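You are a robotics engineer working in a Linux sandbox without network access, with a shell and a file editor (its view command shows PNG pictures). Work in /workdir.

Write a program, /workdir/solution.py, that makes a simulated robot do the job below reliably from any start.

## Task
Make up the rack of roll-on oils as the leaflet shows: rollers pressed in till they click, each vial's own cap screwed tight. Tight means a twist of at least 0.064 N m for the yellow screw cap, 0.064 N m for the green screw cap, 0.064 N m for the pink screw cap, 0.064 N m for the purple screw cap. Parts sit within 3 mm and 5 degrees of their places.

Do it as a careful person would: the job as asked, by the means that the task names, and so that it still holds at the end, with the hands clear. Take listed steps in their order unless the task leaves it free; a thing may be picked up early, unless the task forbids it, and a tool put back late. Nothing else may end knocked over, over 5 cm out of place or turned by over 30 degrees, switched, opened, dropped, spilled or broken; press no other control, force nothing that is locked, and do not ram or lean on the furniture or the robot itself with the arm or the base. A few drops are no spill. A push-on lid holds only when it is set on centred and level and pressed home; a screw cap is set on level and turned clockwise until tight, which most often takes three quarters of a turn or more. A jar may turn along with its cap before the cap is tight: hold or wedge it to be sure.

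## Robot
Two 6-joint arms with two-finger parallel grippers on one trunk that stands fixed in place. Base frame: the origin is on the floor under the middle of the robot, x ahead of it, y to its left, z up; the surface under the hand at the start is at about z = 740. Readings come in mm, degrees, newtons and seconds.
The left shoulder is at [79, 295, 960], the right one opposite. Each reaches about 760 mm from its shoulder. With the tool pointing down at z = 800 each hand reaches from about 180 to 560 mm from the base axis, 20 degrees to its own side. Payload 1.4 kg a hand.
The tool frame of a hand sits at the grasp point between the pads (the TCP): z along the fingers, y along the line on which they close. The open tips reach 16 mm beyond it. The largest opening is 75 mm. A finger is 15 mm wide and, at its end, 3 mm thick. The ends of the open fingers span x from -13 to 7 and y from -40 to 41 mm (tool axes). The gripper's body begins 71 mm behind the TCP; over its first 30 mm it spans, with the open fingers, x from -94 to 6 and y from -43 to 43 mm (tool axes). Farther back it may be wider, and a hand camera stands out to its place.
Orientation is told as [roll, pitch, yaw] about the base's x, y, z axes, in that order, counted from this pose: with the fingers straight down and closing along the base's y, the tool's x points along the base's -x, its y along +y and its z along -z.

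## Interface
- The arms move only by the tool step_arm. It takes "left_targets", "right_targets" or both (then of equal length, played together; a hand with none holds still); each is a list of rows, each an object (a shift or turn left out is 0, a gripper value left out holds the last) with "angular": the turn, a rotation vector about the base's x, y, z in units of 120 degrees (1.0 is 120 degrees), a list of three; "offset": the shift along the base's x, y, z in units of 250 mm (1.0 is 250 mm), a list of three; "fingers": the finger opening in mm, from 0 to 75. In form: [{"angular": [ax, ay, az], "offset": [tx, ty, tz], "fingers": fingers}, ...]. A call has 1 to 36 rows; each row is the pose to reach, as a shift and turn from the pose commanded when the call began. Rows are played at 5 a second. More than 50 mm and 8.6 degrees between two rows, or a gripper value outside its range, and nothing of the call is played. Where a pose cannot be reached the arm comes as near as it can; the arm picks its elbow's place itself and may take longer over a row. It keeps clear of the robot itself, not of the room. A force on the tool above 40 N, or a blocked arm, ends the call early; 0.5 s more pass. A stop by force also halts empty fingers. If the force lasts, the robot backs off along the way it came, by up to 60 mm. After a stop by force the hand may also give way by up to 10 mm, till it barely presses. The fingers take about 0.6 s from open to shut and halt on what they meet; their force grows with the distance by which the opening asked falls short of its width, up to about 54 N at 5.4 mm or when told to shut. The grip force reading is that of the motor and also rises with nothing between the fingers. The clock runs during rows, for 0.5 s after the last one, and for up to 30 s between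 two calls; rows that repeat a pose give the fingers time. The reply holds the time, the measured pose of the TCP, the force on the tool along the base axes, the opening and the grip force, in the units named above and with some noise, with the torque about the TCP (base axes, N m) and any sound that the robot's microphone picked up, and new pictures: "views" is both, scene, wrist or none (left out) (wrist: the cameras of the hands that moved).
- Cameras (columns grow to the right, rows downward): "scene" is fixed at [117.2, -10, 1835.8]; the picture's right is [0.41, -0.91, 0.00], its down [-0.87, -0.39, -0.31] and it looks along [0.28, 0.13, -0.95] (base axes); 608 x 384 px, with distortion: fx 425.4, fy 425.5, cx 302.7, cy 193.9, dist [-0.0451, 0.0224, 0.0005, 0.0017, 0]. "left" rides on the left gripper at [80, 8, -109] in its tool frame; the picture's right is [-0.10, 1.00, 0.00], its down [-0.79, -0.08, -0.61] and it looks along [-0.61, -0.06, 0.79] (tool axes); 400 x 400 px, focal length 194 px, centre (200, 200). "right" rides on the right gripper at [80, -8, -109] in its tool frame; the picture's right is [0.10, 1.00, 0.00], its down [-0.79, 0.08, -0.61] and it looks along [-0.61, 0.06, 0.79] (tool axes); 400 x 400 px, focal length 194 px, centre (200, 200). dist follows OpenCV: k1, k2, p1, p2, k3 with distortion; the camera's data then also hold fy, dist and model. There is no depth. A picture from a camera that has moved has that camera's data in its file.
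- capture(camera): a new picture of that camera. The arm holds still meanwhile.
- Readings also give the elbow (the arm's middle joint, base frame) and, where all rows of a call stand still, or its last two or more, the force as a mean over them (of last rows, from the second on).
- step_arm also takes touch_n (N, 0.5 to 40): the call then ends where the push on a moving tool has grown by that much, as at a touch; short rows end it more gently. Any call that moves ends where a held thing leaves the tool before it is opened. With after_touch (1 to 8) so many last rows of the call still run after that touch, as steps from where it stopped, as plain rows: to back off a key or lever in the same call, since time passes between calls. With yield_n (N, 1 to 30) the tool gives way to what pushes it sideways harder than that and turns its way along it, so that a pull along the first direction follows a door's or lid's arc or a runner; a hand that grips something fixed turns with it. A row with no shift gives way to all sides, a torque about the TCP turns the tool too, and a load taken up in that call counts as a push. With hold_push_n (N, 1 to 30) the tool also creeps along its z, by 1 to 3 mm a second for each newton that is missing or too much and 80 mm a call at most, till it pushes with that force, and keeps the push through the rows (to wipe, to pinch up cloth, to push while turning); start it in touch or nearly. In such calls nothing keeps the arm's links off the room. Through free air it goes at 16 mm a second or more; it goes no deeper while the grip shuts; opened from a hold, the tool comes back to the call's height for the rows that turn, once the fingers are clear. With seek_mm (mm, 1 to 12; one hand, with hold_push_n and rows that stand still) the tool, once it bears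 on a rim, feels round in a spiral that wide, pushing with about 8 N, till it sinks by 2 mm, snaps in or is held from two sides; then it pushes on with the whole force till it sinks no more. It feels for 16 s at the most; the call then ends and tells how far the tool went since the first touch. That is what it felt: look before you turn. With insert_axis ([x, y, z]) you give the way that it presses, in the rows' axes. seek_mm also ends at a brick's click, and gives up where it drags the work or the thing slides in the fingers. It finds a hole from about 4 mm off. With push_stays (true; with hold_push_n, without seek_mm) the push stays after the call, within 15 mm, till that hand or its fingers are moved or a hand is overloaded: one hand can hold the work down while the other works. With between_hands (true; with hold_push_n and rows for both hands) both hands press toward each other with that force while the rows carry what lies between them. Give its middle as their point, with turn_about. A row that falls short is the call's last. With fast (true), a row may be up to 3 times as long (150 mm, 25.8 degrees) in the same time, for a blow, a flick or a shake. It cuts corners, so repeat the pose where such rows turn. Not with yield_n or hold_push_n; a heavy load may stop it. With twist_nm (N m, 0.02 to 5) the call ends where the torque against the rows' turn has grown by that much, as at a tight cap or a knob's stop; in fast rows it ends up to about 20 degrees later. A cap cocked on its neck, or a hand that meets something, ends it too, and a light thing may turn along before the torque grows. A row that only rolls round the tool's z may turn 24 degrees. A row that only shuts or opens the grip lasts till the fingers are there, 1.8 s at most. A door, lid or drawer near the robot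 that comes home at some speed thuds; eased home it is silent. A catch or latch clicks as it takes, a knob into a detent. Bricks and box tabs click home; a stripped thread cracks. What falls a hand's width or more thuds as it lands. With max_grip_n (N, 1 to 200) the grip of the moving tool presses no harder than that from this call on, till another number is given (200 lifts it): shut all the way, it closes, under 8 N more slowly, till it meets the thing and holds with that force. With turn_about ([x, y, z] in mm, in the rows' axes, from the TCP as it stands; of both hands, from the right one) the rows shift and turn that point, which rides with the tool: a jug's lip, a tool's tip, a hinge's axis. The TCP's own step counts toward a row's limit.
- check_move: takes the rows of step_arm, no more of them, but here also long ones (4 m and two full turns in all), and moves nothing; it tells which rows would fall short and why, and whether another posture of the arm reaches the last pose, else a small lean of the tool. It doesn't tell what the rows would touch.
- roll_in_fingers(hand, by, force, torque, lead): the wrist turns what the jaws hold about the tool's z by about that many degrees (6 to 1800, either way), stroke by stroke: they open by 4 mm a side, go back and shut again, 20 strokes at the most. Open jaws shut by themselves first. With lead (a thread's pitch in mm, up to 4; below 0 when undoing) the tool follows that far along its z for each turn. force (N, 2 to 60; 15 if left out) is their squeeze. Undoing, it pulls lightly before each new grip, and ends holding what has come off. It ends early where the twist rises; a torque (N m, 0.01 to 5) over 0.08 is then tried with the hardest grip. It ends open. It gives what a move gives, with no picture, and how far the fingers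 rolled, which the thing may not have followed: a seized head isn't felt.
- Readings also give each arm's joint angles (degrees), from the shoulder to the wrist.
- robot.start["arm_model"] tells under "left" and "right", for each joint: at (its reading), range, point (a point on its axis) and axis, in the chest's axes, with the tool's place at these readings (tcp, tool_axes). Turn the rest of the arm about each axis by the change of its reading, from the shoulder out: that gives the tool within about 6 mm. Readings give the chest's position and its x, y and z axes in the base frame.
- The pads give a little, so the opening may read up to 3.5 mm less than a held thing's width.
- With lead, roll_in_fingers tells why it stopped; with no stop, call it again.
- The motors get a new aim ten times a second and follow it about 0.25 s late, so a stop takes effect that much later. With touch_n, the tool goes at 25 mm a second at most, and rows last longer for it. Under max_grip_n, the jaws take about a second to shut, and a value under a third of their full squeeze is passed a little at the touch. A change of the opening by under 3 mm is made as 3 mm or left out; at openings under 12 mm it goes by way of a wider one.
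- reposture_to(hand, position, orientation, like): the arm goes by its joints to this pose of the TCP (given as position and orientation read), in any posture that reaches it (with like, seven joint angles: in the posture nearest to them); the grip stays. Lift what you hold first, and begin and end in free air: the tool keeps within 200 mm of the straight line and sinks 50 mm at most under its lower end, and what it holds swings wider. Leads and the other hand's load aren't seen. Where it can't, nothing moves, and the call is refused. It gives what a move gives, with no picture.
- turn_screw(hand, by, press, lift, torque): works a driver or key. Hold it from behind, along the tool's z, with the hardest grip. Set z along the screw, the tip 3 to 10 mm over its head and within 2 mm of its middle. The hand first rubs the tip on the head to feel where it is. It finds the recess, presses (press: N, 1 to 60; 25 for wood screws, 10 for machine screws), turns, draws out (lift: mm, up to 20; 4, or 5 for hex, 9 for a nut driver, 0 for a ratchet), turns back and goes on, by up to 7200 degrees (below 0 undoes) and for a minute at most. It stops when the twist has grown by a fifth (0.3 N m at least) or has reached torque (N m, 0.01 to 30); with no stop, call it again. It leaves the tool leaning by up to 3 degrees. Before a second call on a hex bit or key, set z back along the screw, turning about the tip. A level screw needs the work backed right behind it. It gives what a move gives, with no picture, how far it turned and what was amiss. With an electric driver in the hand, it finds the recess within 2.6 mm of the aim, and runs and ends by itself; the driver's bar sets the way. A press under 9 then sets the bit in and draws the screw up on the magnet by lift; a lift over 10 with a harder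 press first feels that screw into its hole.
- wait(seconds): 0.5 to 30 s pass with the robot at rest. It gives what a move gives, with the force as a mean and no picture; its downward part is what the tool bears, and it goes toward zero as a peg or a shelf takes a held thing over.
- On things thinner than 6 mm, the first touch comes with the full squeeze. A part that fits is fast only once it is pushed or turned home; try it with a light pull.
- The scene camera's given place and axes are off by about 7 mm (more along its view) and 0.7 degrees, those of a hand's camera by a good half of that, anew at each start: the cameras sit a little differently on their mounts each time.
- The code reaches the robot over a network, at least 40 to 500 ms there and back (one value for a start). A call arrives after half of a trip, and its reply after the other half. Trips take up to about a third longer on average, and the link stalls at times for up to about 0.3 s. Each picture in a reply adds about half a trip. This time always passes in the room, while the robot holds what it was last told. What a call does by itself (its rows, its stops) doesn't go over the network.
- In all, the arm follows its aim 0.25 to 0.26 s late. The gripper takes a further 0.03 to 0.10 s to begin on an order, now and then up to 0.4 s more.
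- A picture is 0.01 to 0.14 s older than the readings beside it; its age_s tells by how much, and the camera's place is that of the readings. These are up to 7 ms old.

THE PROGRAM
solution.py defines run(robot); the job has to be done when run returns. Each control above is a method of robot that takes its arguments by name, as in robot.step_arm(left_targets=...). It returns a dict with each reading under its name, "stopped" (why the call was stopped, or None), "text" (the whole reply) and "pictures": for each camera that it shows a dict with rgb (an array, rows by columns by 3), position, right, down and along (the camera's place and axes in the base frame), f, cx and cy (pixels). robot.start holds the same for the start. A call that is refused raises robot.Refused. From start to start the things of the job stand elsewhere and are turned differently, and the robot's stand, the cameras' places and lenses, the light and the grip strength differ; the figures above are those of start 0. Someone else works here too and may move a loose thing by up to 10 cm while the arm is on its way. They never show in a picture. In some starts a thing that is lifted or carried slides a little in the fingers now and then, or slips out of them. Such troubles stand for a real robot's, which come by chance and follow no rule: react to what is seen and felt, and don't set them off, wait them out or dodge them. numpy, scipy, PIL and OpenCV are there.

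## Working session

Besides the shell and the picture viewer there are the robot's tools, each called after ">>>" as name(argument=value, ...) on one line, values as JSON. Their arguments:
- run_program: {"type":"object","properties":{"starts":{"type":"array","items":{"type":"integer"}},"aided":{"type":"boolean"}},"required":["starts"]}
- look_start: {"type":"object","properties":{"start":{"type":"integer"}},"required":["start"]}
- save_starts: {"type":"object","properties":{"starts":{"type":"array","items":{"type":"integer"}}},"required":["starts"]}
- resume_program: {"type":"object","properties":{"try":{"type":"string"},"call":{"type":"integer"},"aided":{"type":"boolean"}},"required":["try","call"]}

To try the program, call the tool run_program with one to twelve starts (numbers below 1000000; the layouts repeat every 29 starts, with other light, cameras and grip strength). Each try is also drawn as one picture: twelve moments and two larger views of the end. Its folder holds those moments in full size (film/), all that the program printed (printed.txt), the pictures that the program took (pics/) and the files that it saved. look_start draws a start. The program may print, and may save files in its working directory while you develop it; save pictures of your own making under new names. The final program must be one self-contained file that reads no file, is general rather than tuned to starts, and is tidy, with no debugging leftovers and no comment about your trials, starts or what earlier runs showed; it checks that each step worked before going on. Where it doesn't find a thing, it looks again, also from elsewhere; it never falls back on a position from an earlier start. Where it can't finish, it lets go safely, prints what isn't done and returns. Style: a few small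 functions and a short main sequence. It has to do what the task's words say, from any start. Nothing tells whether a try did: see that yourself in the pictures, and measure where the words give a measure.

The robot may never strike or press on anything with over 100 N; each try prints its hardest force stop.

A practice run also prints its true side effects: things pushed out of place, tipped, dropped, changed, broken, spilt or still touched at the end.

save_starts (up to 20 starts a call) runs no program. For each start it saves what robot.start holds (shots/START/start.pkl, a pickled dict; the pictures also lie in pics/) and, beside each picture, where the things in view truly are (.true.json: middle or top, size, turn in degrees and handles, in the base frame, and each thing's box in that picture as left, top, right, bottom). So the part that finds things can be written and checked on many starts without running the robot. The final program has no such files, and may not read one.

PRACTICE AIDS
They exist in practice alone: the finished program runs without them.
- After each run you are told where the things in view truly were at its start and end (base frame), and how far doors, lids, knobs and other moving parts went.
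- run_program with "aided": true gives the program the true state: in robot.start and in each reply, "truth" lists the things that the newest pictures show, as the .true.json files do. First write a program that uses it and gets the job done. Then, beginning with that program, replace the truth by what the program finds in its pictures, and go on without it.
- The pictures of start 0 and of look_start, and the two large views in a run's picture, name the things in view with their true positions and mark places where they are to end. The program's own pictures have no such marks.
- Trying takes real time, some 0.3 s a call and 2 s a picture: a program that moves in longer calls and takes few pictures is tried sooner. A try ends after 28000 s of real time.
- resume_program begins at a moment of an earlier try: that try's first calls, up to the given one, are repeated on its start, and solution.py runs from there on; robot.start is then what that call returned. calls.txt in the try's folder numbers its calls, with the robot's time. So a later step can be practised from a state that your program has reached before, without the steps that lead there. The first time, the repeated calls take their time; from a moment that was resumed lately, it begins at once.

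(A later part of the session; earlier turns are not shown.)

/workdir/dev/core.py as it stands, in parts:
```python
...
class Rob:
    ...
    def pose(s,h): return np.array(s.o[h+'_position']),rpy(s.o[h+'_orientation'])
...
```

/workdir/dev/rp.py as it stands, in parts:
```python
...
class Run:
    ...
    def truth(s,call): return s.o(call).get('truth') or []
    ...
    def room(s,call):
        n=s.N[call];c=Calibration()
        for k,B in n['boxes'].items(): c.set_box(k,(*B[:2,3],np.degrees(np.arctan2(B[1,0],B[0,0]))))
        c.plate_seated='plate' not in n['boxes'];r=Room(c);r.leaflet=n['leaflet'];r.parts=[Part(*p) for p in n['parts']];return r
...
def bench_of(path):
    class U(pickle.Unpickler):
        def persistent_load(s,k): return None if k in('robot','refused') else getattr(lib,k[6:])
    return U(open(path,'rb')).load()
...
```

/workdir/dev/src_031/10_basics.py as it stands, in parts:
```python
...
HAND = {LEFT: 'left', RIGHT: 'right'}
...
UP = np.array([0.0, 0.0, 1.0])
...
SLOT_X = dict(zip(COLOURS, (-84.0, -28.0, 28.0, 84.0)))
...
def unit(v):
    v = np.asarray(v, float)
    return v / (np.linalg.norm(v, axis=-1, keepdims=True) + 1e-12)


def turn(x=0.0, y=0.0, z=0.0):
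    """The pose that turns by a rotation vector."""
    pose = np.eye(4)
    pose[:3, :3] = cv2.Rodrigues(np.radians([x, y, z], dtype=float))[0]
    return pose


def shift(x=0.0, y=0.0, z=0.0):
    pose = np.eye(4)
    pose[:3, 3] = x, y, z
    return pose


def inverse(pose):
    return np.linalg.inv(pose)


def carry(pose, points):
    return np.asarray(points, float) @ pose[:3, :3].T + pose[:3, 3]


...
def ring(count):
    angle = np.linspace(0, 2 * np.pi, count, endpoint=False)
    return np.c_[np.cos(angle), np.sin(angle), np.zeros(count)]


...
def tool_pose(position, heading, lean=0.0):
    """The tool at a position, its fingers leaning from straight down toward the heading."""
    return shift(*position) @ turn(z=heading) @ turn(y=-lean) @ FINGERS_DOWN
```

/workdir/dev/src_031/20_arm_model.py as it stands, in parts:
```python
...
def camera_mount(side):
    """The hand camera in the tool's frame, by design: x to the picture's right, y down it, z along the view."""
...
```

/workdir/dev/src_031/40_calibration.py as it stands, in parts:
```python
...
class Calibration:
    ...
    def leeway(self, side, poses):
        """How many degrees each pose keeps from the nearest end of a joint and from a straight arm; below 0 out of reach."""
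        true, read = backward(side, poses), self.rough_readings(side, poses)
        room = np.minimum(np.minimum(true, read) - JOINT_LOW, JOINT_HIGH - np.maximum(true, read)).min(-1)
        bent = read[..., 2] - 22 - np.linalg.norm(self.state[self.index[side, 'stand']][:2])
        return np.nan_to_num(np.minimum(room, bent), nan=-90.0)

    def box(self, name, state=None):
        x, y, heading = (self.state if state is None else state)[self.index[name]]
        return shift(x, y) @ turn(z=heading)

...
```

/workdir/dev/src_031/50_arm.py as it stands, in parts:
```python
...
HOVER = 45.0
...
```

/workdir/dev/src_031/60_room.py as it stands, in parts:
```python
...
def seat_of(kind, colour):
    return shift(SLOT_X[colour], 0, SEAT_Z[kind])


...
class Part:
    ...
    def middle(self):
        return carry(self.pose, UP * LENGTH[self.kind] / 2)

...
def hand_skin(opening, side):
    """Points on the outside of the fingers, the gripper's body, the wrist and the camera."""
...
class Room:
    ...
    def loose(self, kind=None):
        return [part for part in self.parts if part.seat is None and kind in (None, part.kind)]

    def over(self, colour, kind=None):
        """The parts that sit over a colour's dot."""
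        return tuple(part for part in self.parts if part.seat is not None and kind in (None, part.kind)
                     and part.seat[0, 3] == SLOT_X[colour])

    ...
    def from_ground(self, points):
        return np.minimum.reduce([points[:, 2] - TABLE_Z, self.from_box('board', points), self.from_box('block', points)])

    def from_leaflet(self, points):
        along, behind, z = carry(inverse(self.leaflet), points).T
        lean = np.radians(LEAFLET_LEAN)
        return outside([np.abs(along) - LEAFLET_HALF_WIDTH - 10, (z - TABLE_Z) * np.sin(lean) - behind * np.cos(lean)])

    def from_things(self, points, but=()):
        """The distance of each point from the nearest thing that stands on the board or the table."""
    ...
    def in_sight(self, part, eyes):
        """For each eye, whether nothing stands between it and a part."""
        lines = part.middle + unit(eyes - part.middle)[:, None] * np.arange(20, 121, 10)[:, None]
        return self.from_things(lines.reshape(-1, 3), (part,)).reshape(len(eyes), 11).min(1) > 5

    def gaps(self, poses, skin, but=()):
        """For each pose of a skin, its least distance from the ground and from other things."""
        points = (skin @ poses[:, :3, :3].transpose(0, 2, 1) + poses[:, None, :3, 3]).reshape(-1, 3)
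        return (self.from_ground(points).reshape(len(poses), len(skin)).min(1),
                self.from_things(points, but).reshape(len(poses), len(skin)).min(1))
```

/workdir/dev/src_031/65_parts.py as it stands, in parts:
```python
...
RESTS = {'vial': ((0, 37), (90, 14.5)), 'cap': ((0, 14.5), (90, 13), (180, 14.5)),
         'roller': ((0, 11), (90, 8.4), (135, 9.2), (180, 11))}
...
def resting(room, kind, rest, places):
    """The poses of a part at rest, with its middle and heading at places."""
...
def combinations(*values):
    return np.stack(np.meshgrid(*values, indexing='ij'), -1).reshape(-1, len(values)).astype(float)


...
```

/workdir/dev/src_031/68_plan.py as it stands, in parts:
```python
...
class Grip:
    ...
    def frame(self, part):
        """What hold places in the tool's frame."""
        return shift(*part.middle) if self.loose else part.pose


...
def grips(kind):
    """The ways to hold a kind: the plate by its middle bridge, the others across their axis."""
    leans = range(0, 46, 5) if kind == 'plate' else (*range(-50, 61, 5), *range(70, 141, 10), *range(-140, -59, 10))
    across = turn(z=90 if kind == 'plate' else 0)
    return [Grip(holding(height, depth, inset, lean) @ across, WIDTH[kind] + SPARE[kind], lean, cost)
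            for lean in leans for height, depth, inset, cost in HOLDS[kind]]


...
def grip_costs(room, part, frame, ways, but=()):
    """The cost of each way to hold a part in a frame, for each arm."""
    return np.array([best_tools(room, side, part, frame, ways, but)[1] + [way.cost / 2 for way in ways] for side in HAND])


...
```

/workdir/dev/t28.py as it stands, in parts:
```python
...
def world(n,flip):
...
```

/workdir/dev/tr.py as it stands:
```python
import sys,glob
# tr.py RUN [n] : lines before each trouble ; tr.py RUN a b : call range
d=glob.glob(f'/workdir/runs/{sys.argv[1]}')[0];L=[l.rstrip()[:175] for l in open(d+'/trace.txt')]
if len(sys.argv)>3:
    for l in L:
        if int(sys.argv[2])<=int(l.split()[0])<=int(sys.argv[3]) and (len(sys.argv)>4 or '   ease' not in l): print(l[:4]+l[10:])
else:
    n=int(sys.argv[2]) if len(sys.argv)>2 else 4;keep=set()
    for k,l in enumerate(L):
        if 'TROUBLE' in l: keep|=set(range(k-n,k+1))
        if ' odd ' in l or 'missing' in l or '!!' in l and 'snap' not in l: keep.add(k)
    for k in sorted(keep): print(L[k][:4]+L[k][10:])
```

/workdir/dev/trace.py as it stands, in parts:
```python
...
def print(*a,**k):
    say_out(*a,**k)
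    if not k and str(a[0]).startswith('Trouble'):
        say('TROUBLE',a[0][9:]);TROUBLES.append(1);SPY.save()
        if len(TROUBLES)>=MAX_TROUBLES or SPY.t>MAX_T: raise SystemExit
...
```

```bash
cd /workdir/dev; python3 tr.py 031_start56 120 1100 | grep -E "plan|TROUBLE|release|STEP|pick" | cut -c1-110 | head -120
```

```text
 121   pick opening 27.7 true-est in tool [-1.   0.   0.7] T1/1
 128   release purple vial [495.8 -53.6 755.2]
 131 STEP fit_roller yellow
 131 plan roller left lean 25 cost 0  -> goal
 141 plan roller right lean 90 cost 2  -> [312.  -8. 748.] T90
 150   pick opening 15.5 true-est in tool [-1.9 -1.7  0.6] T91/90
 152   release roller [312.2  -7.3 748.7]
 161 plan roller right lean 90 cost 0  -> [312.  -8. 748.] T90
 171   pick opening 15.5 true-est in tool [-1.2 -0.1  0.5] T90/90
 173   release roller [313.   -7.9 748.4]
 182 plan roller right lean 90 cost 0  -> [312.  -8. 748.] T90
 192   pick opening 15.5 true-est in tool [-3.3 -2.  -0.6] T90/90
 194   release roller [313.1  -7.1 747.4]
 203 plan roller right lean 90 cost 0  -> [312.  -8. 748.] T90
 213   pick opening 15.5 true-est in tool [-2.7 -0.9 -0.5] T90/90
 215   release roller [312.6  -7.8 747.8]
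 224 plan roller right lean 90 cost 0  -> [312.  -8. 748.] T90
 234   pick opening 15.5 true-est in tool [-4.2 -1.1 -2.1] T90/90
 236   release roller [312.4  -7.9 747.1]
 245 plan roller left lean 55 cost 0  -> [ 320. -100.  740.] T0
 247 plan roller right lean 90 cost 0  -> [312.  -8. 748.] T90
 257   pick opening 15.5 true-est in tool [-3.1 -2.  -0.9] T90/90
 259   release roller [313.5  -6.5 748.8]
 268 plan roller right lean 90 cost 0  -> [312.  -8. 748.] T90
 278   pick opening 15.5 true-est in tool [-2.3 -1.1 -0.4] T90/90
 280   release roller [311.9  -7.6 748.3]
 282 TROUBLE the roller does not stand up.
 326 plan roller left lean 55 cost 0  -> [ 320. -100.  740.] T0
 330 plan roller right lean 90 cost 0  -> [312.  -8. 748.] T90
 340   pick opening 15.5 true-est in tool [-3.  -0.9 -0.9] T90/90
 342   release roller [311.7  -7.9 747.9]
 351 plan roller right lean 90 cost 0  -> [312.  -8. 748.] T90
 361   pick opening 15.5 true-est in tool [-1.8 -0.5 -0. ] T90/90
 363   release roller [312.2  -7.2 748. ]
 372 plan roller left lean 55 cost 0  -> [ 320. -100.  740.] T0
 374 plan roller right lean 90 cost 0  -> [312.  -8. 748.] T90
 384   pick opening 15.5 true-est in tool [-2.  -1.3 -0.6] T90/90
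 386   release roller [312.7  -7.5 748.7]
 395 plan roller right lean 90 cost 0  -> [312.  -8. 748.] T90
 405   pick opening 15.5 true-est in tool [-3.5 -1.5 -0.6] T90/90
 407   release roller [312.4  -7.4 748.7]
 416 plan roller right lean 90 cost 0  -> [312.  -8. 748.] T90
 426   pick opening 15.5 true-est in tool [-2.5 -0.7 -0.2] T90/90
 428   release roller [312.8  -7.9 747.9]
 437 plan roller right lean 90 cost 0  -> [312.  -8. 748.] T90
 447   pick opening 15.5 true-est in tool [-1.7 -0.1 -0.6] T90/90
 449   release roller [312.2  -6.5 747.7]
 458 plan roller right lean 90 cost 0  -> [312.  -8. 748.] T90
 468   pick opening 15.5 true-est in tool [-2.2 -0.1 -0.1] T90/90
 470   release roller [312.7  -7.5 747.8]
 472 TROUBLE the roller does not stand up.
 510 plan roller left lean 55 cost 0  -> [320.   0. 740.] T0
 519   pick opening 15.5 true-est in tool [-0.7 -1.  -0.3] T90/90
 521   release roller [321.2  -1.9 740.4]
 523 plan roller left lean 10 cost 0  -> goal
 532   pick opening 15.5 true-est in tool [-1.   0.8 -0.4] T1/0
 542   release roller [496.9 114.7 821.1]
 544 STEP fit_roller green
 551 plan roller right lean 100 cost 0  -> [312.  -8. 748.] T90
 560   pick opening 15.5 true-est in tool [-2.  -0.4 -0.6] T90/90
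 562   release roller [312.4  -7.9 747.8]
 571 plan roller left lean 55 cost 0  -> [ 320. -100.  740.] T0
 575 plan roller right lean 90 cost 0  -> [312.  -8. 748.] T90
 585   pick opening 15.5 true-est in tool [-2.4 -1.2  0.5] T90/90
 587   release roller [312.3  -7.5 748.5]
 596 plan roller left lean 55 cost 0  -> [ 320. -100.  740.] T0
 598 plan roller right lean 90 cost 0  -> [312.  -8. 748.] T90
 608   pick opening 15.5 true-est in tool [-2.8 -2.  -0.5] T90/90
 610   release roller [312.5  -7.  747.7]
 619 plan roller right lean 90 cost 0  -> [312.  -8. 748.] T90
 629   pick opening 15.5 true-est in tool [-2.3 -2.1 -0.3] T91/90
 631   release roller [311.9  -7.8 748.1]
 640 plan roller left lean 55 cost 0  -> [ 320. -100.  740.] T0
 642 plan roller right lean 90 cost 0  -> [312.  -8. 748.] T90
 652   pick opening 15.5 true-est in tool [-2.4 -1.7 -0.7] T90/90
 654   release roller [312.1  -7.3 747.9]
 663 plan roller left lean 55 cost 0  -> [ 320. -100.  740.] T0
 665 plan roller right lean 90 cost 0  -> [312.  -8. 748.] T90
 675   pick opening 15.5 true-est in tool [-2.6 -0.5 -0.2] T90/90
 677   release roller [311.4  -7.7 747.7]
 686 plan roller left lean 55 cost 0  -> [ 320. -100.  740.] T0
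 690 plan roller right lean 90 cost 0  -> [312.  -8. 748.] T90
 700   pick opening 15.5 true-est in tool [-2.7 -1.6 -0.3] T90/90
 702   release roller [312.2  -6.9 748.2]
 704 TROUBLE the roller does not stand up.
 748 plan roller left lean 55 cost 0  -> [ 320. -100.  740.] T0
 750 plan roller right lean 90 cost 0  -> [312.  -8. 748.] T90
 760   pick opening 15.5 true-est in tool [-2.1 -1.4  0.3] T90/90
 762   release roller [311.8  -7.8 748.3]
 771 plan roller left lean 55 cost 0  -> [ 320. -100.  740.] T0
 773 plan roller right lean 90 cost 0  -> [312.  -8. 748.] T90
 783   pick opening 15.5 true-est in tool [-1.3 -0.9 -0.7] T90/90
 785   release roller [312.1  -7.  748. ]
 794 plan roller right lean 90 cost 0  -> [312.  -8. 748.] T90
 804   pick opening 15.5 true-est in tool [-2.2 -0.9 -0.1] T90/90
 806   release roller [312.   -7.8 748. ]
 815 plan roller right lean 90 cost 0  -> [312.  -8. 748.] T90
 825   pick opening 15.5 true-est in tool [-1.2  0.2 -0.2] T90/90
 827   release roller [311.6  -7.9 748.3]
 836 plan roller right lean 90 cost 0  -> [312.  -8. 748.] T90
 846   pick opening 15.5 true-est in tool [-2.5 -0.8  0.7] T90/90
 848   release roller [312.   -7.9 748.5]
 857 plan roller left lean 55 cost 0  -> [ 320. -100.  740.] T0
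 866   pick opening 15.5 true-est in tool [-1.3 -0.8 -2.1] T90/90
 868   release roller [ 320.6 -101.8  740.1]
 870 plan roller left lean 15 cost 0  -> goal
 879   pick opening 15.5 true-est in tool [-0.6  1.9  0.1] T0/0
 889   release roller [495.8  57.  820.9]
 891 STEP fit_roller pink
 891 plan roller left lean 45 cost 0  -> [ 320. -100.  740.] T0
 900   pick opening 15.5 true-est in tool [-1.7  1.7  1.4] T1/1
 902   release roller [ 319.9 -100.7  739.1]
 904 plan roller left lean 20 cost 0  -> goal
 913   pick opening 15.5 true-est in tool [-1.1  0.3  0. ] T1/1
 930   release roller [494.7   0.8 820.6]
 932 STEP fit_roller purple
 932 plan roller right lean 55.0 cost 3 loose -> [380.  80. 751.] T0
 942   pick opening 15.5 true-est in tool [-1.1 -1.4 -0.3] T1/0
 944   release roller [380.3  78.9 737.7]
 946 plan roller right lean 20 cost 0  -> goal
```

```bash
cd /workdir/dev; ls ../runs/031_start56/cp_* | head -20 | xargs -n1 basename | tr '\n' ' '; python3 tr.py 031_start56 131 175 | cut -c1-130; python3 tr.py 031_start56 236 250 | cut -c1-130; cat t28.py
```

```text
cp_1040_screw_capgreen.pkl cp_1129_screw_cappink.pkl cp_112_rack_vialpurple.pkl cp_1236_screw_cappurple.pkl cp_131_fit_rolleryellow.pkl cp_2_seat_plate.pkl cp_544_fit_rollergreen.pkl cp_55_rack_vialyellow.pkl cp_74_rack_vialgreen.pkl cp_891_fit_rollerpink.pkl cp_932_fit_rollerpurple.pkl cp_93_rack_vialpink.pkl cp_967_screw_capyellow.pkl  131   look base [50. 12.] err [-1.  -0.4]
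 131   seated purple vial [496. -54. 792.] T0 | true T0 err [-0.3  1.6  0.2] q 0.28
 131 STEP fit_roller yellow
 131 plan roller left lean 25 cost 0  -> goal
 133   locate roller [ 424. -124.  749.] T135 | true T90 err [-0.8 -3.3  1.2] q 0.18
 133   look round roller T 135
 141   locate roller [ 424. -121.  748.] T90 | true T90 err [-0.5 -0.6  0.4] q 0.48
 141 plan roller right lean 90 cost 2  -> [312.  -8. 748.] T90
 143   locate roller [ 424. -121.  748.] T90 | true T90 err [-0.5 -0.7  0.4] q 0.17
 145   locate roller [ 424. -123.  748.] T90 | true T90 err [-0.7 -1.8  0.4] q 0.33
 150   load 15.5 true-est in tool [-1.9 -1.7  0.6] T91/90
 150   pick opening 15.5 true-est in tool [-1.9 -1.7  0.6] T91/90
 152   release roller [312.2  -7.3 748.7]
 154   look round roller T 90
 161   locate roller [325.  -2. 748.] T90 | true T90 err [-1.7 -1.3  0.4] q 0.49
 161 plan roller right lean 90 cost 0  -> [312.  -8. 748.] T90
 164   locate roller [325.  -2. 748.] T90 | true T90 err [-1.8 -1.3  0.4] q 0.11
 166   locate roller [325.  -2. 748.] T90 | true T90 err [-1.7 -1.1  0.4] q 0.37
 171   load 15.5 true-est in tool [-1.2 -0.1  0.5] T90/90
 171   pick opening 15.5 true-est in tool [-1.2 -0.1  0.5] T90/90
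 173   release roller [313.   -7.9 748.4]
 175   look round roller T 90
 236   release roller [312.4  -7.9 747.1]
 238   look round roller T 90
 245   locate roller [322.   1. 748.] T90 | true T90 err [-1.  -0.3  0.4] q 0.14
 245 plan roller left lean 55 cost 0  -> [ 320. -100.  740.] T0
 247   locate roller [321.  -0. 748.] T90 | true T90 err [-2.  -1.3  0.4] q 0.19
 247 plan roller right lean 90 cost 0  -> [312.  -8. 748.] T90
 250   locate roller [321.   1. 748.] T90 | true T90 err [-1.4 -0.5  0.4] q 0.21
from off import *
import json,glob
def layout(n):
    T={}
    for f in glob.glob(f'../shots/{n}/pics/*.true.json')+glob.glob(f'../shots/{n+29}/pics/*.true.json'):
        for t in json.load(open(f))['things']:T.setdefault((t['name'],tuple(np.round(np.array(t['centre'])/12))) if 'insert' in t['name'] else t['name'],t)
    return list(T.values())
def world(n,flip):
    T=layout(n);c=Calibration();room=Room(c);room.parts=[];g=lambda k:[t for t in T if k in t['name']]
    for name in BOXES:
        if g(name) and name!='block' or name=='block' and g('roller block'):t=g(name)[0];c.set_box(name,(*t['centre'][:2],t['yaw']))
    if 'board' not in c.boxes: t=g('plate')[0] if n!=24 else g('base')[0];c.set_box('board',(555 if n in (24,27) else 505,30 if n in (24,27) else 80,-90))
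    if 'block' not in c.boxes:x,y,h=c.state[c.index['board']];c.set_box('block',(x+55,y-228,h))
    if g('leaflet'):t=g('leaflet')[0];room.leaflet=shift(*t['centre'][:2])@turn(z=t['yaw'])@shift(y=-96)
    else: room.leaflet=c.box('board')@shift(y=180)
    for t in T:
        for k,key in (('vial','vial'),('cap','cap'),('roller','roller insert')):
            if key in t['name']:
                tilt=t['tilt'] if 20<t['tilt']<80 or t['tilt']>100 else 90*(t['tilt']>45)
                room.parts.append(Part(k,t['name'].split()[0],shift(*t['centre'])@shift(z=.3)@turn(z=t['yaw']+90+180*flip)@turn(y=tilt)@shift(z=-LENGTH[k]/2)))
    return c,room
def chain(room,part,goal,but,flipcheck):
    s=f'{part.name}{part.middle[:2].round().astype(int).tolist()}T{round(np.degrees(np.arccos(part.pose[2,2])))}:';bad=0
    for k in range(6):
        try: side,g,pl=next_move(room,part,goal,but,0)
        except Trouble: part.pose=goal;return s+' FAIL',99
        c0=best_tools(room,side,part,g.frame(part),[g])[1][0];c1=best_tools(room,side,part,pl,[g],but if pl is goal else ())[1][0];bad=max(bad,c0+g.cost,c1)
        s+=f' {HAND[side][0]}{g.lean}{"L"*g.loose}({c0:.0f},{c1:.0f},{g.cost})';part.pose=pl@inverse(g.frame(part))@part.pose if g.loose else pl
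        if pl is goal:break
    if part.kind=='cap':
        side,sw=best_sweep(room,part,28,but);lean=np.degrees(np.arccos(-sw[0][2,2]))
        if len(sw)<22: s+=f' sweep{6*len(sw)}@{lean:.0f}';bad=9
    return s,bad+(k>2)*9
if __name__=='__main__':
  for n in eval(sys.argv[1]):
    t0=time.time();out=[]
    for flip in (0,1):
        c,room=world(n,flip);B=c.box('base');sl=lambda col,z:B@shift(SLOT_X[col],0,z)
        def do(p,goal,but):
            if flip and p.pose[2,2]>.99:p.pose=goal;return
            s,bad=chain(room,p,goal,but,flip)
            if bad>5 or p.kind=='plate' and bad>3:out.append(s)
        do(Part('plate','plate',c.box('plate')@shift(z=749)),B@shift(z=LEDGE_Z),('base',));c.boxes.discard('plate');c.plate_seated=True
        V={p.colour:p for p in room.parts if p.kind=='vial'};R=dict(zip(COLOURS,[p for p in room.parts if p.kind=='roller']));C={p.colour:p for p in room.parts if p.kind=='cap'}
        for col in V:do(V[col],sl(col,755),('base',))
        for col in R:do(R[col],sl(col,823),(V[col],))
        for col in C:do(C[col],sl(col,822),(V[col],R.get(col)))
    print(n,round(time.time()-t0),'|'.join(out),flush=True)
```

```bash
cd /workdir/dev; cat > t71.py <<'EOF'
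from rp import *
np.set_printoptions(precision=1,suppress=True,linewidth=200)
b=bench_of('../runs/031_start56/cp_131_fit_rolleryellow.pkl');room=b.room;c=b.calibration
for s in HAND: print(HAND[s],c.state[c.index[s,'zero']],c.state[c.index[s,'stand']])
part=min([p for p in room.loose('roller')],key=lambda p:p.middle[0]);goal=c.box('base')@seat_of('roller','yellow');but=room.over('yellow','vial')
ways=grips('roller')
def explain(side,frame,way,but=()):
    spins=np.array([turn(z=a) for a in np.arange(0,360,2.5)]);T=frame@spins@inverse(way.hold)
    lee=np.minimum(*(c.leeway(side,shift(z=up)@T) for up in (0,HOVER)));g,t=room.gaps(T,hand_skin(way.opening,side),(part,*but))
    ok=T[:,2,2]<-.4;k=np.argmax(np.where(ok,np.minimum(lee-3,np.minimum(g*3,t-2)),-999));return f'lee {lee[k]:.1f} g {g[k]:.1f} t {t[k]:.0f} down {T[k,2,2]:.2f}'
spot=np.array([320,0,0.])
for h in range(0,360,45):
    lying=resting(room,'roller',RESTS['roller'][1],(spot+UP*h)[None])[0];up=resting(room,'roller',RESTS['roller'][0],np.array([[320,-100,0.]]))[0]
    part.pose=lying
    A=grip_costs(room,part,lying,ways);B=grip_costs(room,part,up,ways)
    print(h,[(HAND[list(HAND)[s]][0],ways[w].lean,ways[w].cost,round(A[s,w],1),round(B[s,w],1)) for s,w in np.argwhere(np.isfinite(A+B))][:8])
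lying=resting(room,'roller',RESTS['roller'][1],(spot+UP*45)[None])[0]
for w in ways:
    if 35<=w.lean<=70: print(w.lean,w.cost,'lying L',explain(1,lying,w),'| up L',explain(1,up,w))
EOF
python3 t71.py
```

```text
left [-0.9  0.1  0.1  2.3 -3.6 -3.1] [12.3  1.9 -3.2  0.4 -1.1  0. ]
right [-0.1  0.1  0.1 -2.9 -0.3  3.6] [-13.8  -2.3  -0.7  -0.2  -1.1  -0. ]
0 []
45 [('l', -40, 2, np.float64(6.0), np.float64(2.3)), ('l', 55, 0, np.float64(1.5), np.float64(0.2))]
90 [('l', -40, 2, np.float64(1.6), np.float64(2.3))]
135 [('l', -40, 2, np.float64(1.0), np.float64(2.3)), ('r', 55, 0, np.float64(4.5), np.float64(0.7)), ('r', 55, 2, np.float64(7.3), np.float64(1.5))]
180 []
225 [('l', 55, 0, np.float64(4.5), np.float64(0.2)), ('l', 55, 2, np.float64(7.3), np.float64(1.0)), ('r', -40, 2, np.float64(1.0), np.float64(1.5))]
270 [('r', -40, 2, np.float64(1.6), np.float64(1.5))]
315 [('r', -40, 2, np.float64(8.9), np.float64(1.5)), ('r', 55, 0, np.float64(2.0), np.float64(0.7))]
35 0 lying L lee 22.6 g -30.6 t 6 down -0.57 | up L lee 35.8 g 7.6 t 26 down -0.82
35 2 lying L lee 22.5 g -32.4 t 4 down -0.57 | up L lee 38.6 g 8.7 t 31 down -0.82
40 0 lying L lee 26.9 g -21.1 t 11 down -0.64 | up L lee 40.6 g 7.3 t 26 down -0.77
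40 2 lying L lee 26.9 g -22.8 t 10 down -0.64 | up L lee 44.1 g 8.5 t 32 down -0.77
45 0 lying L lee 30.5 g -11.5 t 11 down -0.71 | up L lee 39.2 g 7.0 t 25 down -0.71
45 2 lying L lee 30.4 g -12.9 t 10 down -0.71 | up L lee 43.0 g 8.3 t 31 down -0.71
50 0 lying L lee 33.4 g -1.7 t 12 down -0.77 | up L lee 37.7 g 6.8 t 24 down -0.64
50 2 lying L lee 33.3 g -2.8 t 11 down -0.77 | up L lee 38.8 g 8.2 t 30 down -0.64
55 0 lying L lee 35.8 g 0.9 t 15 down -0.82 | up L lee 34.2 g 2.0 t 35 down -0.57
55 2 lying L lee 35.7 g -0.2 t 13 down -0.82 | up L lee 34.9 g 3.5 t 41 down -0.57
60 0 lying L lee 37.7 g 1.4 t 23 down -0.87 | up L lee 34.5 g -12.9 t 66 down -0.50
60 2 lying L lee 37.6 g 0.8 t 21 down -0.87 | up L lee 34.6 g -11.3 t 66 down -0.50
70 0 lying L lee 35.3 g 2.2 t 34 down -0.94 | up L lee 19.1 g -41.8 t -43 down -0.34
70 2 lying L lee 35.5 g 2.2 t 32 down -0.94 | up L lee 19.1 g -40.1 t -41 down -0.34
```

```bash
cd /workdir/dev; cat > t72.py <<'EOF'
from rp import *
np.set_printoptions(precision=1,suppress=True,linewidth=200)
b=bench_of('../runs/031_start56/cp_131_fit_rolleryellow.pkl');c=b.calibration
R=Run('031_start56');ways=grips('roller')
for call in (164,185,206,227,247,250,333):
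    if call not in R.N: continue
    r=R.room(call);b.room.parts=r.parts;room=b.room
    part=min([p for p in room.loose('roller')],key=lambda p:p.middle[0]);t=min([t for t in R.truth(call) if 'insert' in t['name']],key=lambda t:t['centre'][0])
    a=part.pose[:3,2];A=grip_costs(room,part,part.pose,ways)
    print(call,part.middle,'head',round(np.degrees(np.arctan2(a[1],a[0]))),'true',t['centre'],t['yaw'],[(HAND[list(HAND)[s]][0],ways[w].lean,ways[w].cost,round(float(A[s,w]),1)) for s,w in np.argwhere(np.isfinite(A)) if abs(ways[w].lean)<58])
    w=[w for w in ways if w.lean==55][0];spins=np.array([turn(z=a) for a in np.arange(0,360,7.5)]);T=part.pose@spins@inverse(w.hold);k=np.argmin(T[:,2,2]);sk=hand_skin(w.opening,1);P=carry(T[k],sk);d=room.from_things(P,(part,));print('    ',d.min(),P[d.argmin()],sk[d.argmin()],room.from_ground(P).min())
EOF
python3 t72.py
```

```text
164 [324.9  -2.1 748.4] head 45 true [325.0, -1.0, 748.0] 135.0 [('l', -50, 0, 7.6), ('l', -50, 2, 3.8), ('l', -45, 2, 6.9), ('l', -40, 2, 10.6)]
     9.838072417912842 [459.6  68.9 787.5] [ -94.  -45. -100.] -0.7796409062914336
185 [320.3  -0.6 748.4] head 44 true [320.0, 0.0, 748.0] 133.0 [('l', -50, 0, 4.9), ('l', -50, 2, 3.1), ('l', -45, 2, 5.2), ('l', -40, 2, 8.3)]
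     13.101566770809452 [456.2  68.1 787.5] [ -94.  -45. -100.] -0.3255992944938839
206 [322.2   0.4 748.4] head 43 true [322.0, 2.0, 748.0] 135.0 [('l', -50, 0, 9.0), ('l', -50, 2, 4.7), ('l', -45, 2, 9.1), ('l', -40, 2, 13.7)]
     10.127546735530084 [459.3  66.7 787.5] [ -94.  -45. -100.] -0.7796409062914336
227 [321.1  -0.6 748.4] head 43 true [321.0, 1.0, 748.0] 135.0 [('l', -50, 0, 7.6), ('l', -50, 2, 4.3), ('l', -45, 2, 7.9), ('l', -40, 2, 11.9)]
     11.210182934641503 [458.1  65.7 787.5] [ -94.  -45. -100.] -0.7796409062914336
247 [321.7   0.9 748.4] head 47 true [321.0, 1.0, 748.0] 136.0 [('l', -50, 0, 2.8), ('l', -50, 2, 2.4), ('l', -45, 2, 2.7), ('l', -40, 2, 4.1), ('l', 55, 0, 1.4), ('l', 55, 2, 3.2)]
     15.556270171685146 [453.8  76.6 787.5] [ -94.  -45. -100.] 1.1083567683866704
250 [320.7  -0.1 748.4] head 44 true [321.0, 1.0, 748.0] 136.0 [('l', -50, 0, 5.1), ('l', -50, 2, 3.3), ('l', -45, 2, 5.5), ('l', -40, 2, 8.7)]
     12.790926076700275 [456.5  68.6 787.5] [ -94.  -45. -100.] -0.6414190248674458
333 [319.5   0.6 748.4] head 43 true [319.0, 1.0, 748.0] 135.0 [('l', -50, 0, 5.9), ('l', -50, 2, 3.7), ('l', -45, 2, 6.5), ('l', -40, 2, 10.2)]
     12.76388101372672 [456.6  66.9 787.5] [ -94.  -45. -100.] -0.33959116320852445
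```

```bash
cd /workdir/dev; cat > t73.py <<'EOF'
from t28 import *
np.set_printoptions(precision=0,suppress=True,linewidth=200)
for n in range(29):
    c,room=world(n,0);P=carry(inverse(c.box('board'))@c.box('base'),[(x,0,0) for x in SLOT_X.values()])
    m=(np.array([340,120])-np.abs(P[:,:2])).min(1)
    if m.min()<50: print(n,c.state[c.index['base']],c.state[c.index['board']],m)
from rp import *
b=bench_of('../runs/031_start32/'+[f for f in os.listdir('../runs/031_start32') if 'fit_rollerpurple' in f][0]);room=b.room
part=room.loose('roller')[0];print(part.middle,room.leaflet[:3,3],room.from_leaflet(part.middle[None]),room.from_things(part.middle[None],(part,)))
for el in (0.5,0.7,0.85,0.99):
    W=ring(12)*np.sqrt(1-el**2)+UP*el;print(el,room.in_sight(part,part.middle+W*100).astype(int))
rays = unit(combinations((-0.45, 0, 0.45), (-0.2, -0.55), (1,)))
spots = (rays[:, None] * np.array([120, 145, 175, 215, 260])[:, None]).reshape(-1, 3)
for hand in HAND:
        axes = np.array([tool_pose((0, 0, 0), heading, lean) for heading, lean in combinations(range(-150, 151, 25), (-25, -5, 15, 35))])
        tools = np.repeat(axes, len(spots), 0)
        tools[:, :3, 3] = part.middle - (carry(camera_mount(hand), spots) @ axes[:, :3, :3].transpose(0, 2, 1)).reshape(-1, 3)
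        tools = tools[room.calibration.leeway(hand, tools) > 8]
        sights = (tools @ camera_mount(hand))[:, :3, 3] - part.middle
        way = unit(sights);g=np.minimum(*room.gaps(tools, hand_skin(75, hand)))
        print(hand,len(tools),(g>25).sum(),room.in_sight(part, part.middle + sights).sum(),(way[:,2]>.5).sum(), np.sort(g)[-5:])
EOF
python3 t73.py
```

```text
3 [441. 169. 100.] [505. 180. -90.] [71. 61. 51. 41.]
4 [452. 197. 103.] [505. 180. -90.] [86. 73. 61. 48.]
6 [395.  86. 104.] [505. -20. -90.] [ 30.  17.   3. -10.]
17 [479.  62. -82.] [555.  80. -90.] [32. 40. 48. 56.]
19 [434. 128. -82.] [505.  80. -90.] [37. 45. 53. 61.]
[673. -10. 749.] [702. 148.   0.] [38.] [38.]
0.5 [0 0 1 1 1 1 1 1 1 1 1 0]
0.7 [1 1 1 1 1 1 1 1 1 1 1 1]
0.85 [1 1 1 1 1 1 1 1 1 1 1 1]
0.99 [1 1 1 1 1 1 1 1 1 1 1 1]
1 9 5 9 0 [27. 34. 44. 50. 51.]
-1 10 7 10 0 [45. 50. 50. 51. 53.]
```

```bash
cd /workdir/dev; cat > t74.py <<'EOF'
from rp import *
np.set_printoptions(precision=1,suppress=True,linewidth=200)
R=Run('031_start40')
for c in range(373,384):
    o=R.o(c);s='left' if 0 else 'right'
    print(c,R.log[c]['name'],o['time_s'],o.get('heard'),[ (o[s+'_position'],o[s+'_orientation'],o[s+'_ft_force'],o[s+'_grip_width']) for s in ('left','right') if o[s+'_position'][2]<900])
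for c in sorted(R.N):
    if c>372:
        T=[t for t in R.truth(c) if 'insert' in t['name'] and abs(t['centre'][1]-104)<15 and t['centre'][2]>800]
        if T: print(c,T[0]['centre'],T[0]['tilt'],end='; ')
EOF
python3 t74.py; grep -h "!!" ../runs/0[23]*/trace.txt | awk '{$1="";$2="";print}' | cut -c1-60 | sort | uniq -c | sort -rn | head; grep -n "pop" ../runs/031_start40/calls.txt | head -3
```

```text
    135   !! snap None
     11   !! None stopped in row 3 (left hand): the torque grew by t
      4   !! None stopped in row 2 (left hand): the torque grew by t
      3   !! None stopped in row 8 (right hand): the arm was blocked
      3   !! None stopped in row 5 (left hand): the arm was blocked;
      2   !! thud None
      2   !! snap stopped in row 8 (right hand): the arm was blocked
      2   !! None stopped in row 9 (left hand): the arm was blocked;
      2   !! None stopped in row 7 (left hand): the torque grew by t
      2   !! None stopped in row 5 (left hand): the held thing left Traceback (most recent call last):
  File "/workdir/dev/t74.py", line 6, in <module>
    print(c,R.log[c]['name'],o['time_s'],o.get('heard'),[ (o[s+'_position'],o[s+'_orientation'],o[s+'_ft_force'],o[s+'_grip_width']) for s in ('left','right') if o[s+'_position'][2]<900])
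                             ~^^^^^^^^^^
KeyError: 'time_s'
```

```bash
cd /workdir/dev; sed -i "s/o\['time_s'\],o.get('heard'),/o.get('time_s'),o.get('heard'),/; s/if o\[s+'_position'\]\[2\]<900/if o.get(s+'_position',[0,0,999])[2]<900/" t74.py; python3 t74.py; grep -h "!!" ../runs/031*/trace.txt | grep -v snap | cut -c1-100
```

```text
373 capture None None []
374 step_arm 915.2 None [([443.2, 102.0, 862.2], [-1.4, -26.0, 45.6], [0.4, 1.4, 1.3], 15.4)]
375 step_arm 918.8 None [([443.9, 103.7, 851.7], [-1.4, -26.4, 45.7], [3.2, 3.3, 1.9], 15.4)]
376 step_arm 921.2 None [([442.9, 102.7, 849.2], [-1.3, -26.0, 45.8], [-1.0, -1.3, 7.2], 15.4)]
377 step_arm 923.6 None [([441.3, 100.8, 847.0], [-1.2, -25.5, 45.8], [-2.3, -2.3, 11.7], 15.4)]
378 step_arm 926.0 snap [([439.5, 101.0, 844.2], [-1.2, -24.9, 45.9], [-1.5, -1.8, 18.7], 15.4)]
379 step_arm 928.4 None [([439.2, 101.0, 844.1], [-1.2, -25.0, 45.9], [0.2, 0.0, 20.2], 15.4)]
380 step_arm 931.2 pop [([442.0, 102.4, 851.8], [-1.4, -26.0, 45.7], [-2.7, -2.8, -0.9], 15.4)]
381 step_arm 932.8 None [([441.6, 102.6, 851.2], [-1.4, -25.9, 45.7], [-0.5, -2.0, 0.7], 27.5)]
382 step_arm 935.6 None [([441.0, 101.8, 894.3], [-1.3, -25.5, 45.7], [0.2, -0.6, -0.6], 27.5)]
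383 step_arm 944.0 None []
373 [443.0, 104.0, 849.0] 0; 385 [445.0, 102.0, 834.0] 0; 387 [445.0, 102.0, 834.0] 0; 392 [445.0, 102.0, 834.0] 0; 398 [445.0, 102.0, 834.0] 0; 400 [445.0, 102.0, 834.0] 0; 405 [445.0, 102.0, 834.0] 0; 407 [445.0, 102.0, 834.0] 0; 409 [445.0, 102.0, 834.0] 0; 426 [445.0, 102.0, 834.0] 0; 428 [445.0, 102.0, 834.0] 0; 433 [445.0, 102.0, 834.0] 0; 440 [445.0, 102.0, 834.0] 0; 442 [445.0, 102.0, 834.0] 0; 447 [445.0, 102.0, 834.0] 0; 449 [445.0, 102.0, 834.0] 0; 451 [445.0, 102.0, 834.0] 0; 456 [445.0, 102.0, 834.0] 0; 458 [445.0, 102.0, 834.0] 0; 460 [445.0, 102.0, 834.0] 0; 497 [445.0, 102.0, 834.0] 0; 499 [445.0, 102.0, 834.0] 0; 501 [445.0, 102.0, 834.0] 0; 506 [445.0, 102.0, 834.0] 0; 508 [445.0, 102.0, 834.0] 0; 510 [445.0, 102.0, 834.0] 0; 515 [445.0, 102.0, 834.0] 0; 517 [445.0, 102.0, 834.0] 0; 519 [445.0, 102.0, 834.0] 0; 556 [445.0, 102.0, 834.0] 0; 559 [445.0, 102.0, 834.0] 0; 561 [445.0, 102.0, 834.0] 0; 566 [445.0, 102.0, 834.0] 0; 568 [445.0, 102.0, 834.0] 0; 570 [445.0, 102.0, 834.0] 0; 575 [447.0, 102.0, 834.0] 0; 578 [447.0, 102.0, 834.0] 0; 580 [447.0, 102.0, 834.0] 0; 617 [446.0, 104.0, 833.0] 0; 620 [446.0, 104.0, 833.0] 0; 622 [446.0, 104.0, 833.0] 0; 627 [446.0, 104.0, 833.0] 0; 629 [446.0, 104.0, 833.0] 0; 631 [446.0, 104.0, 833.0] 0; 642 [446.0, 104.0, 833.0] 0; 645 [446.0, 104.0, 833.0] 0; 647 [446.0, 104.0, 833.0] 0; 684 [446.0, 104.0, 833.0] 0;   46   109    !! None stopped in row 5 (left hand): the held thing left the tool; the commanded pose
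 304   676    !! None stopped in row 5 (right hand): the held thing left the tool; the commanded pos
 181   464    !! None stopped in row 5 (left hand): the held thing left the tool; the commanded pose
 380   931    !! pop None
```

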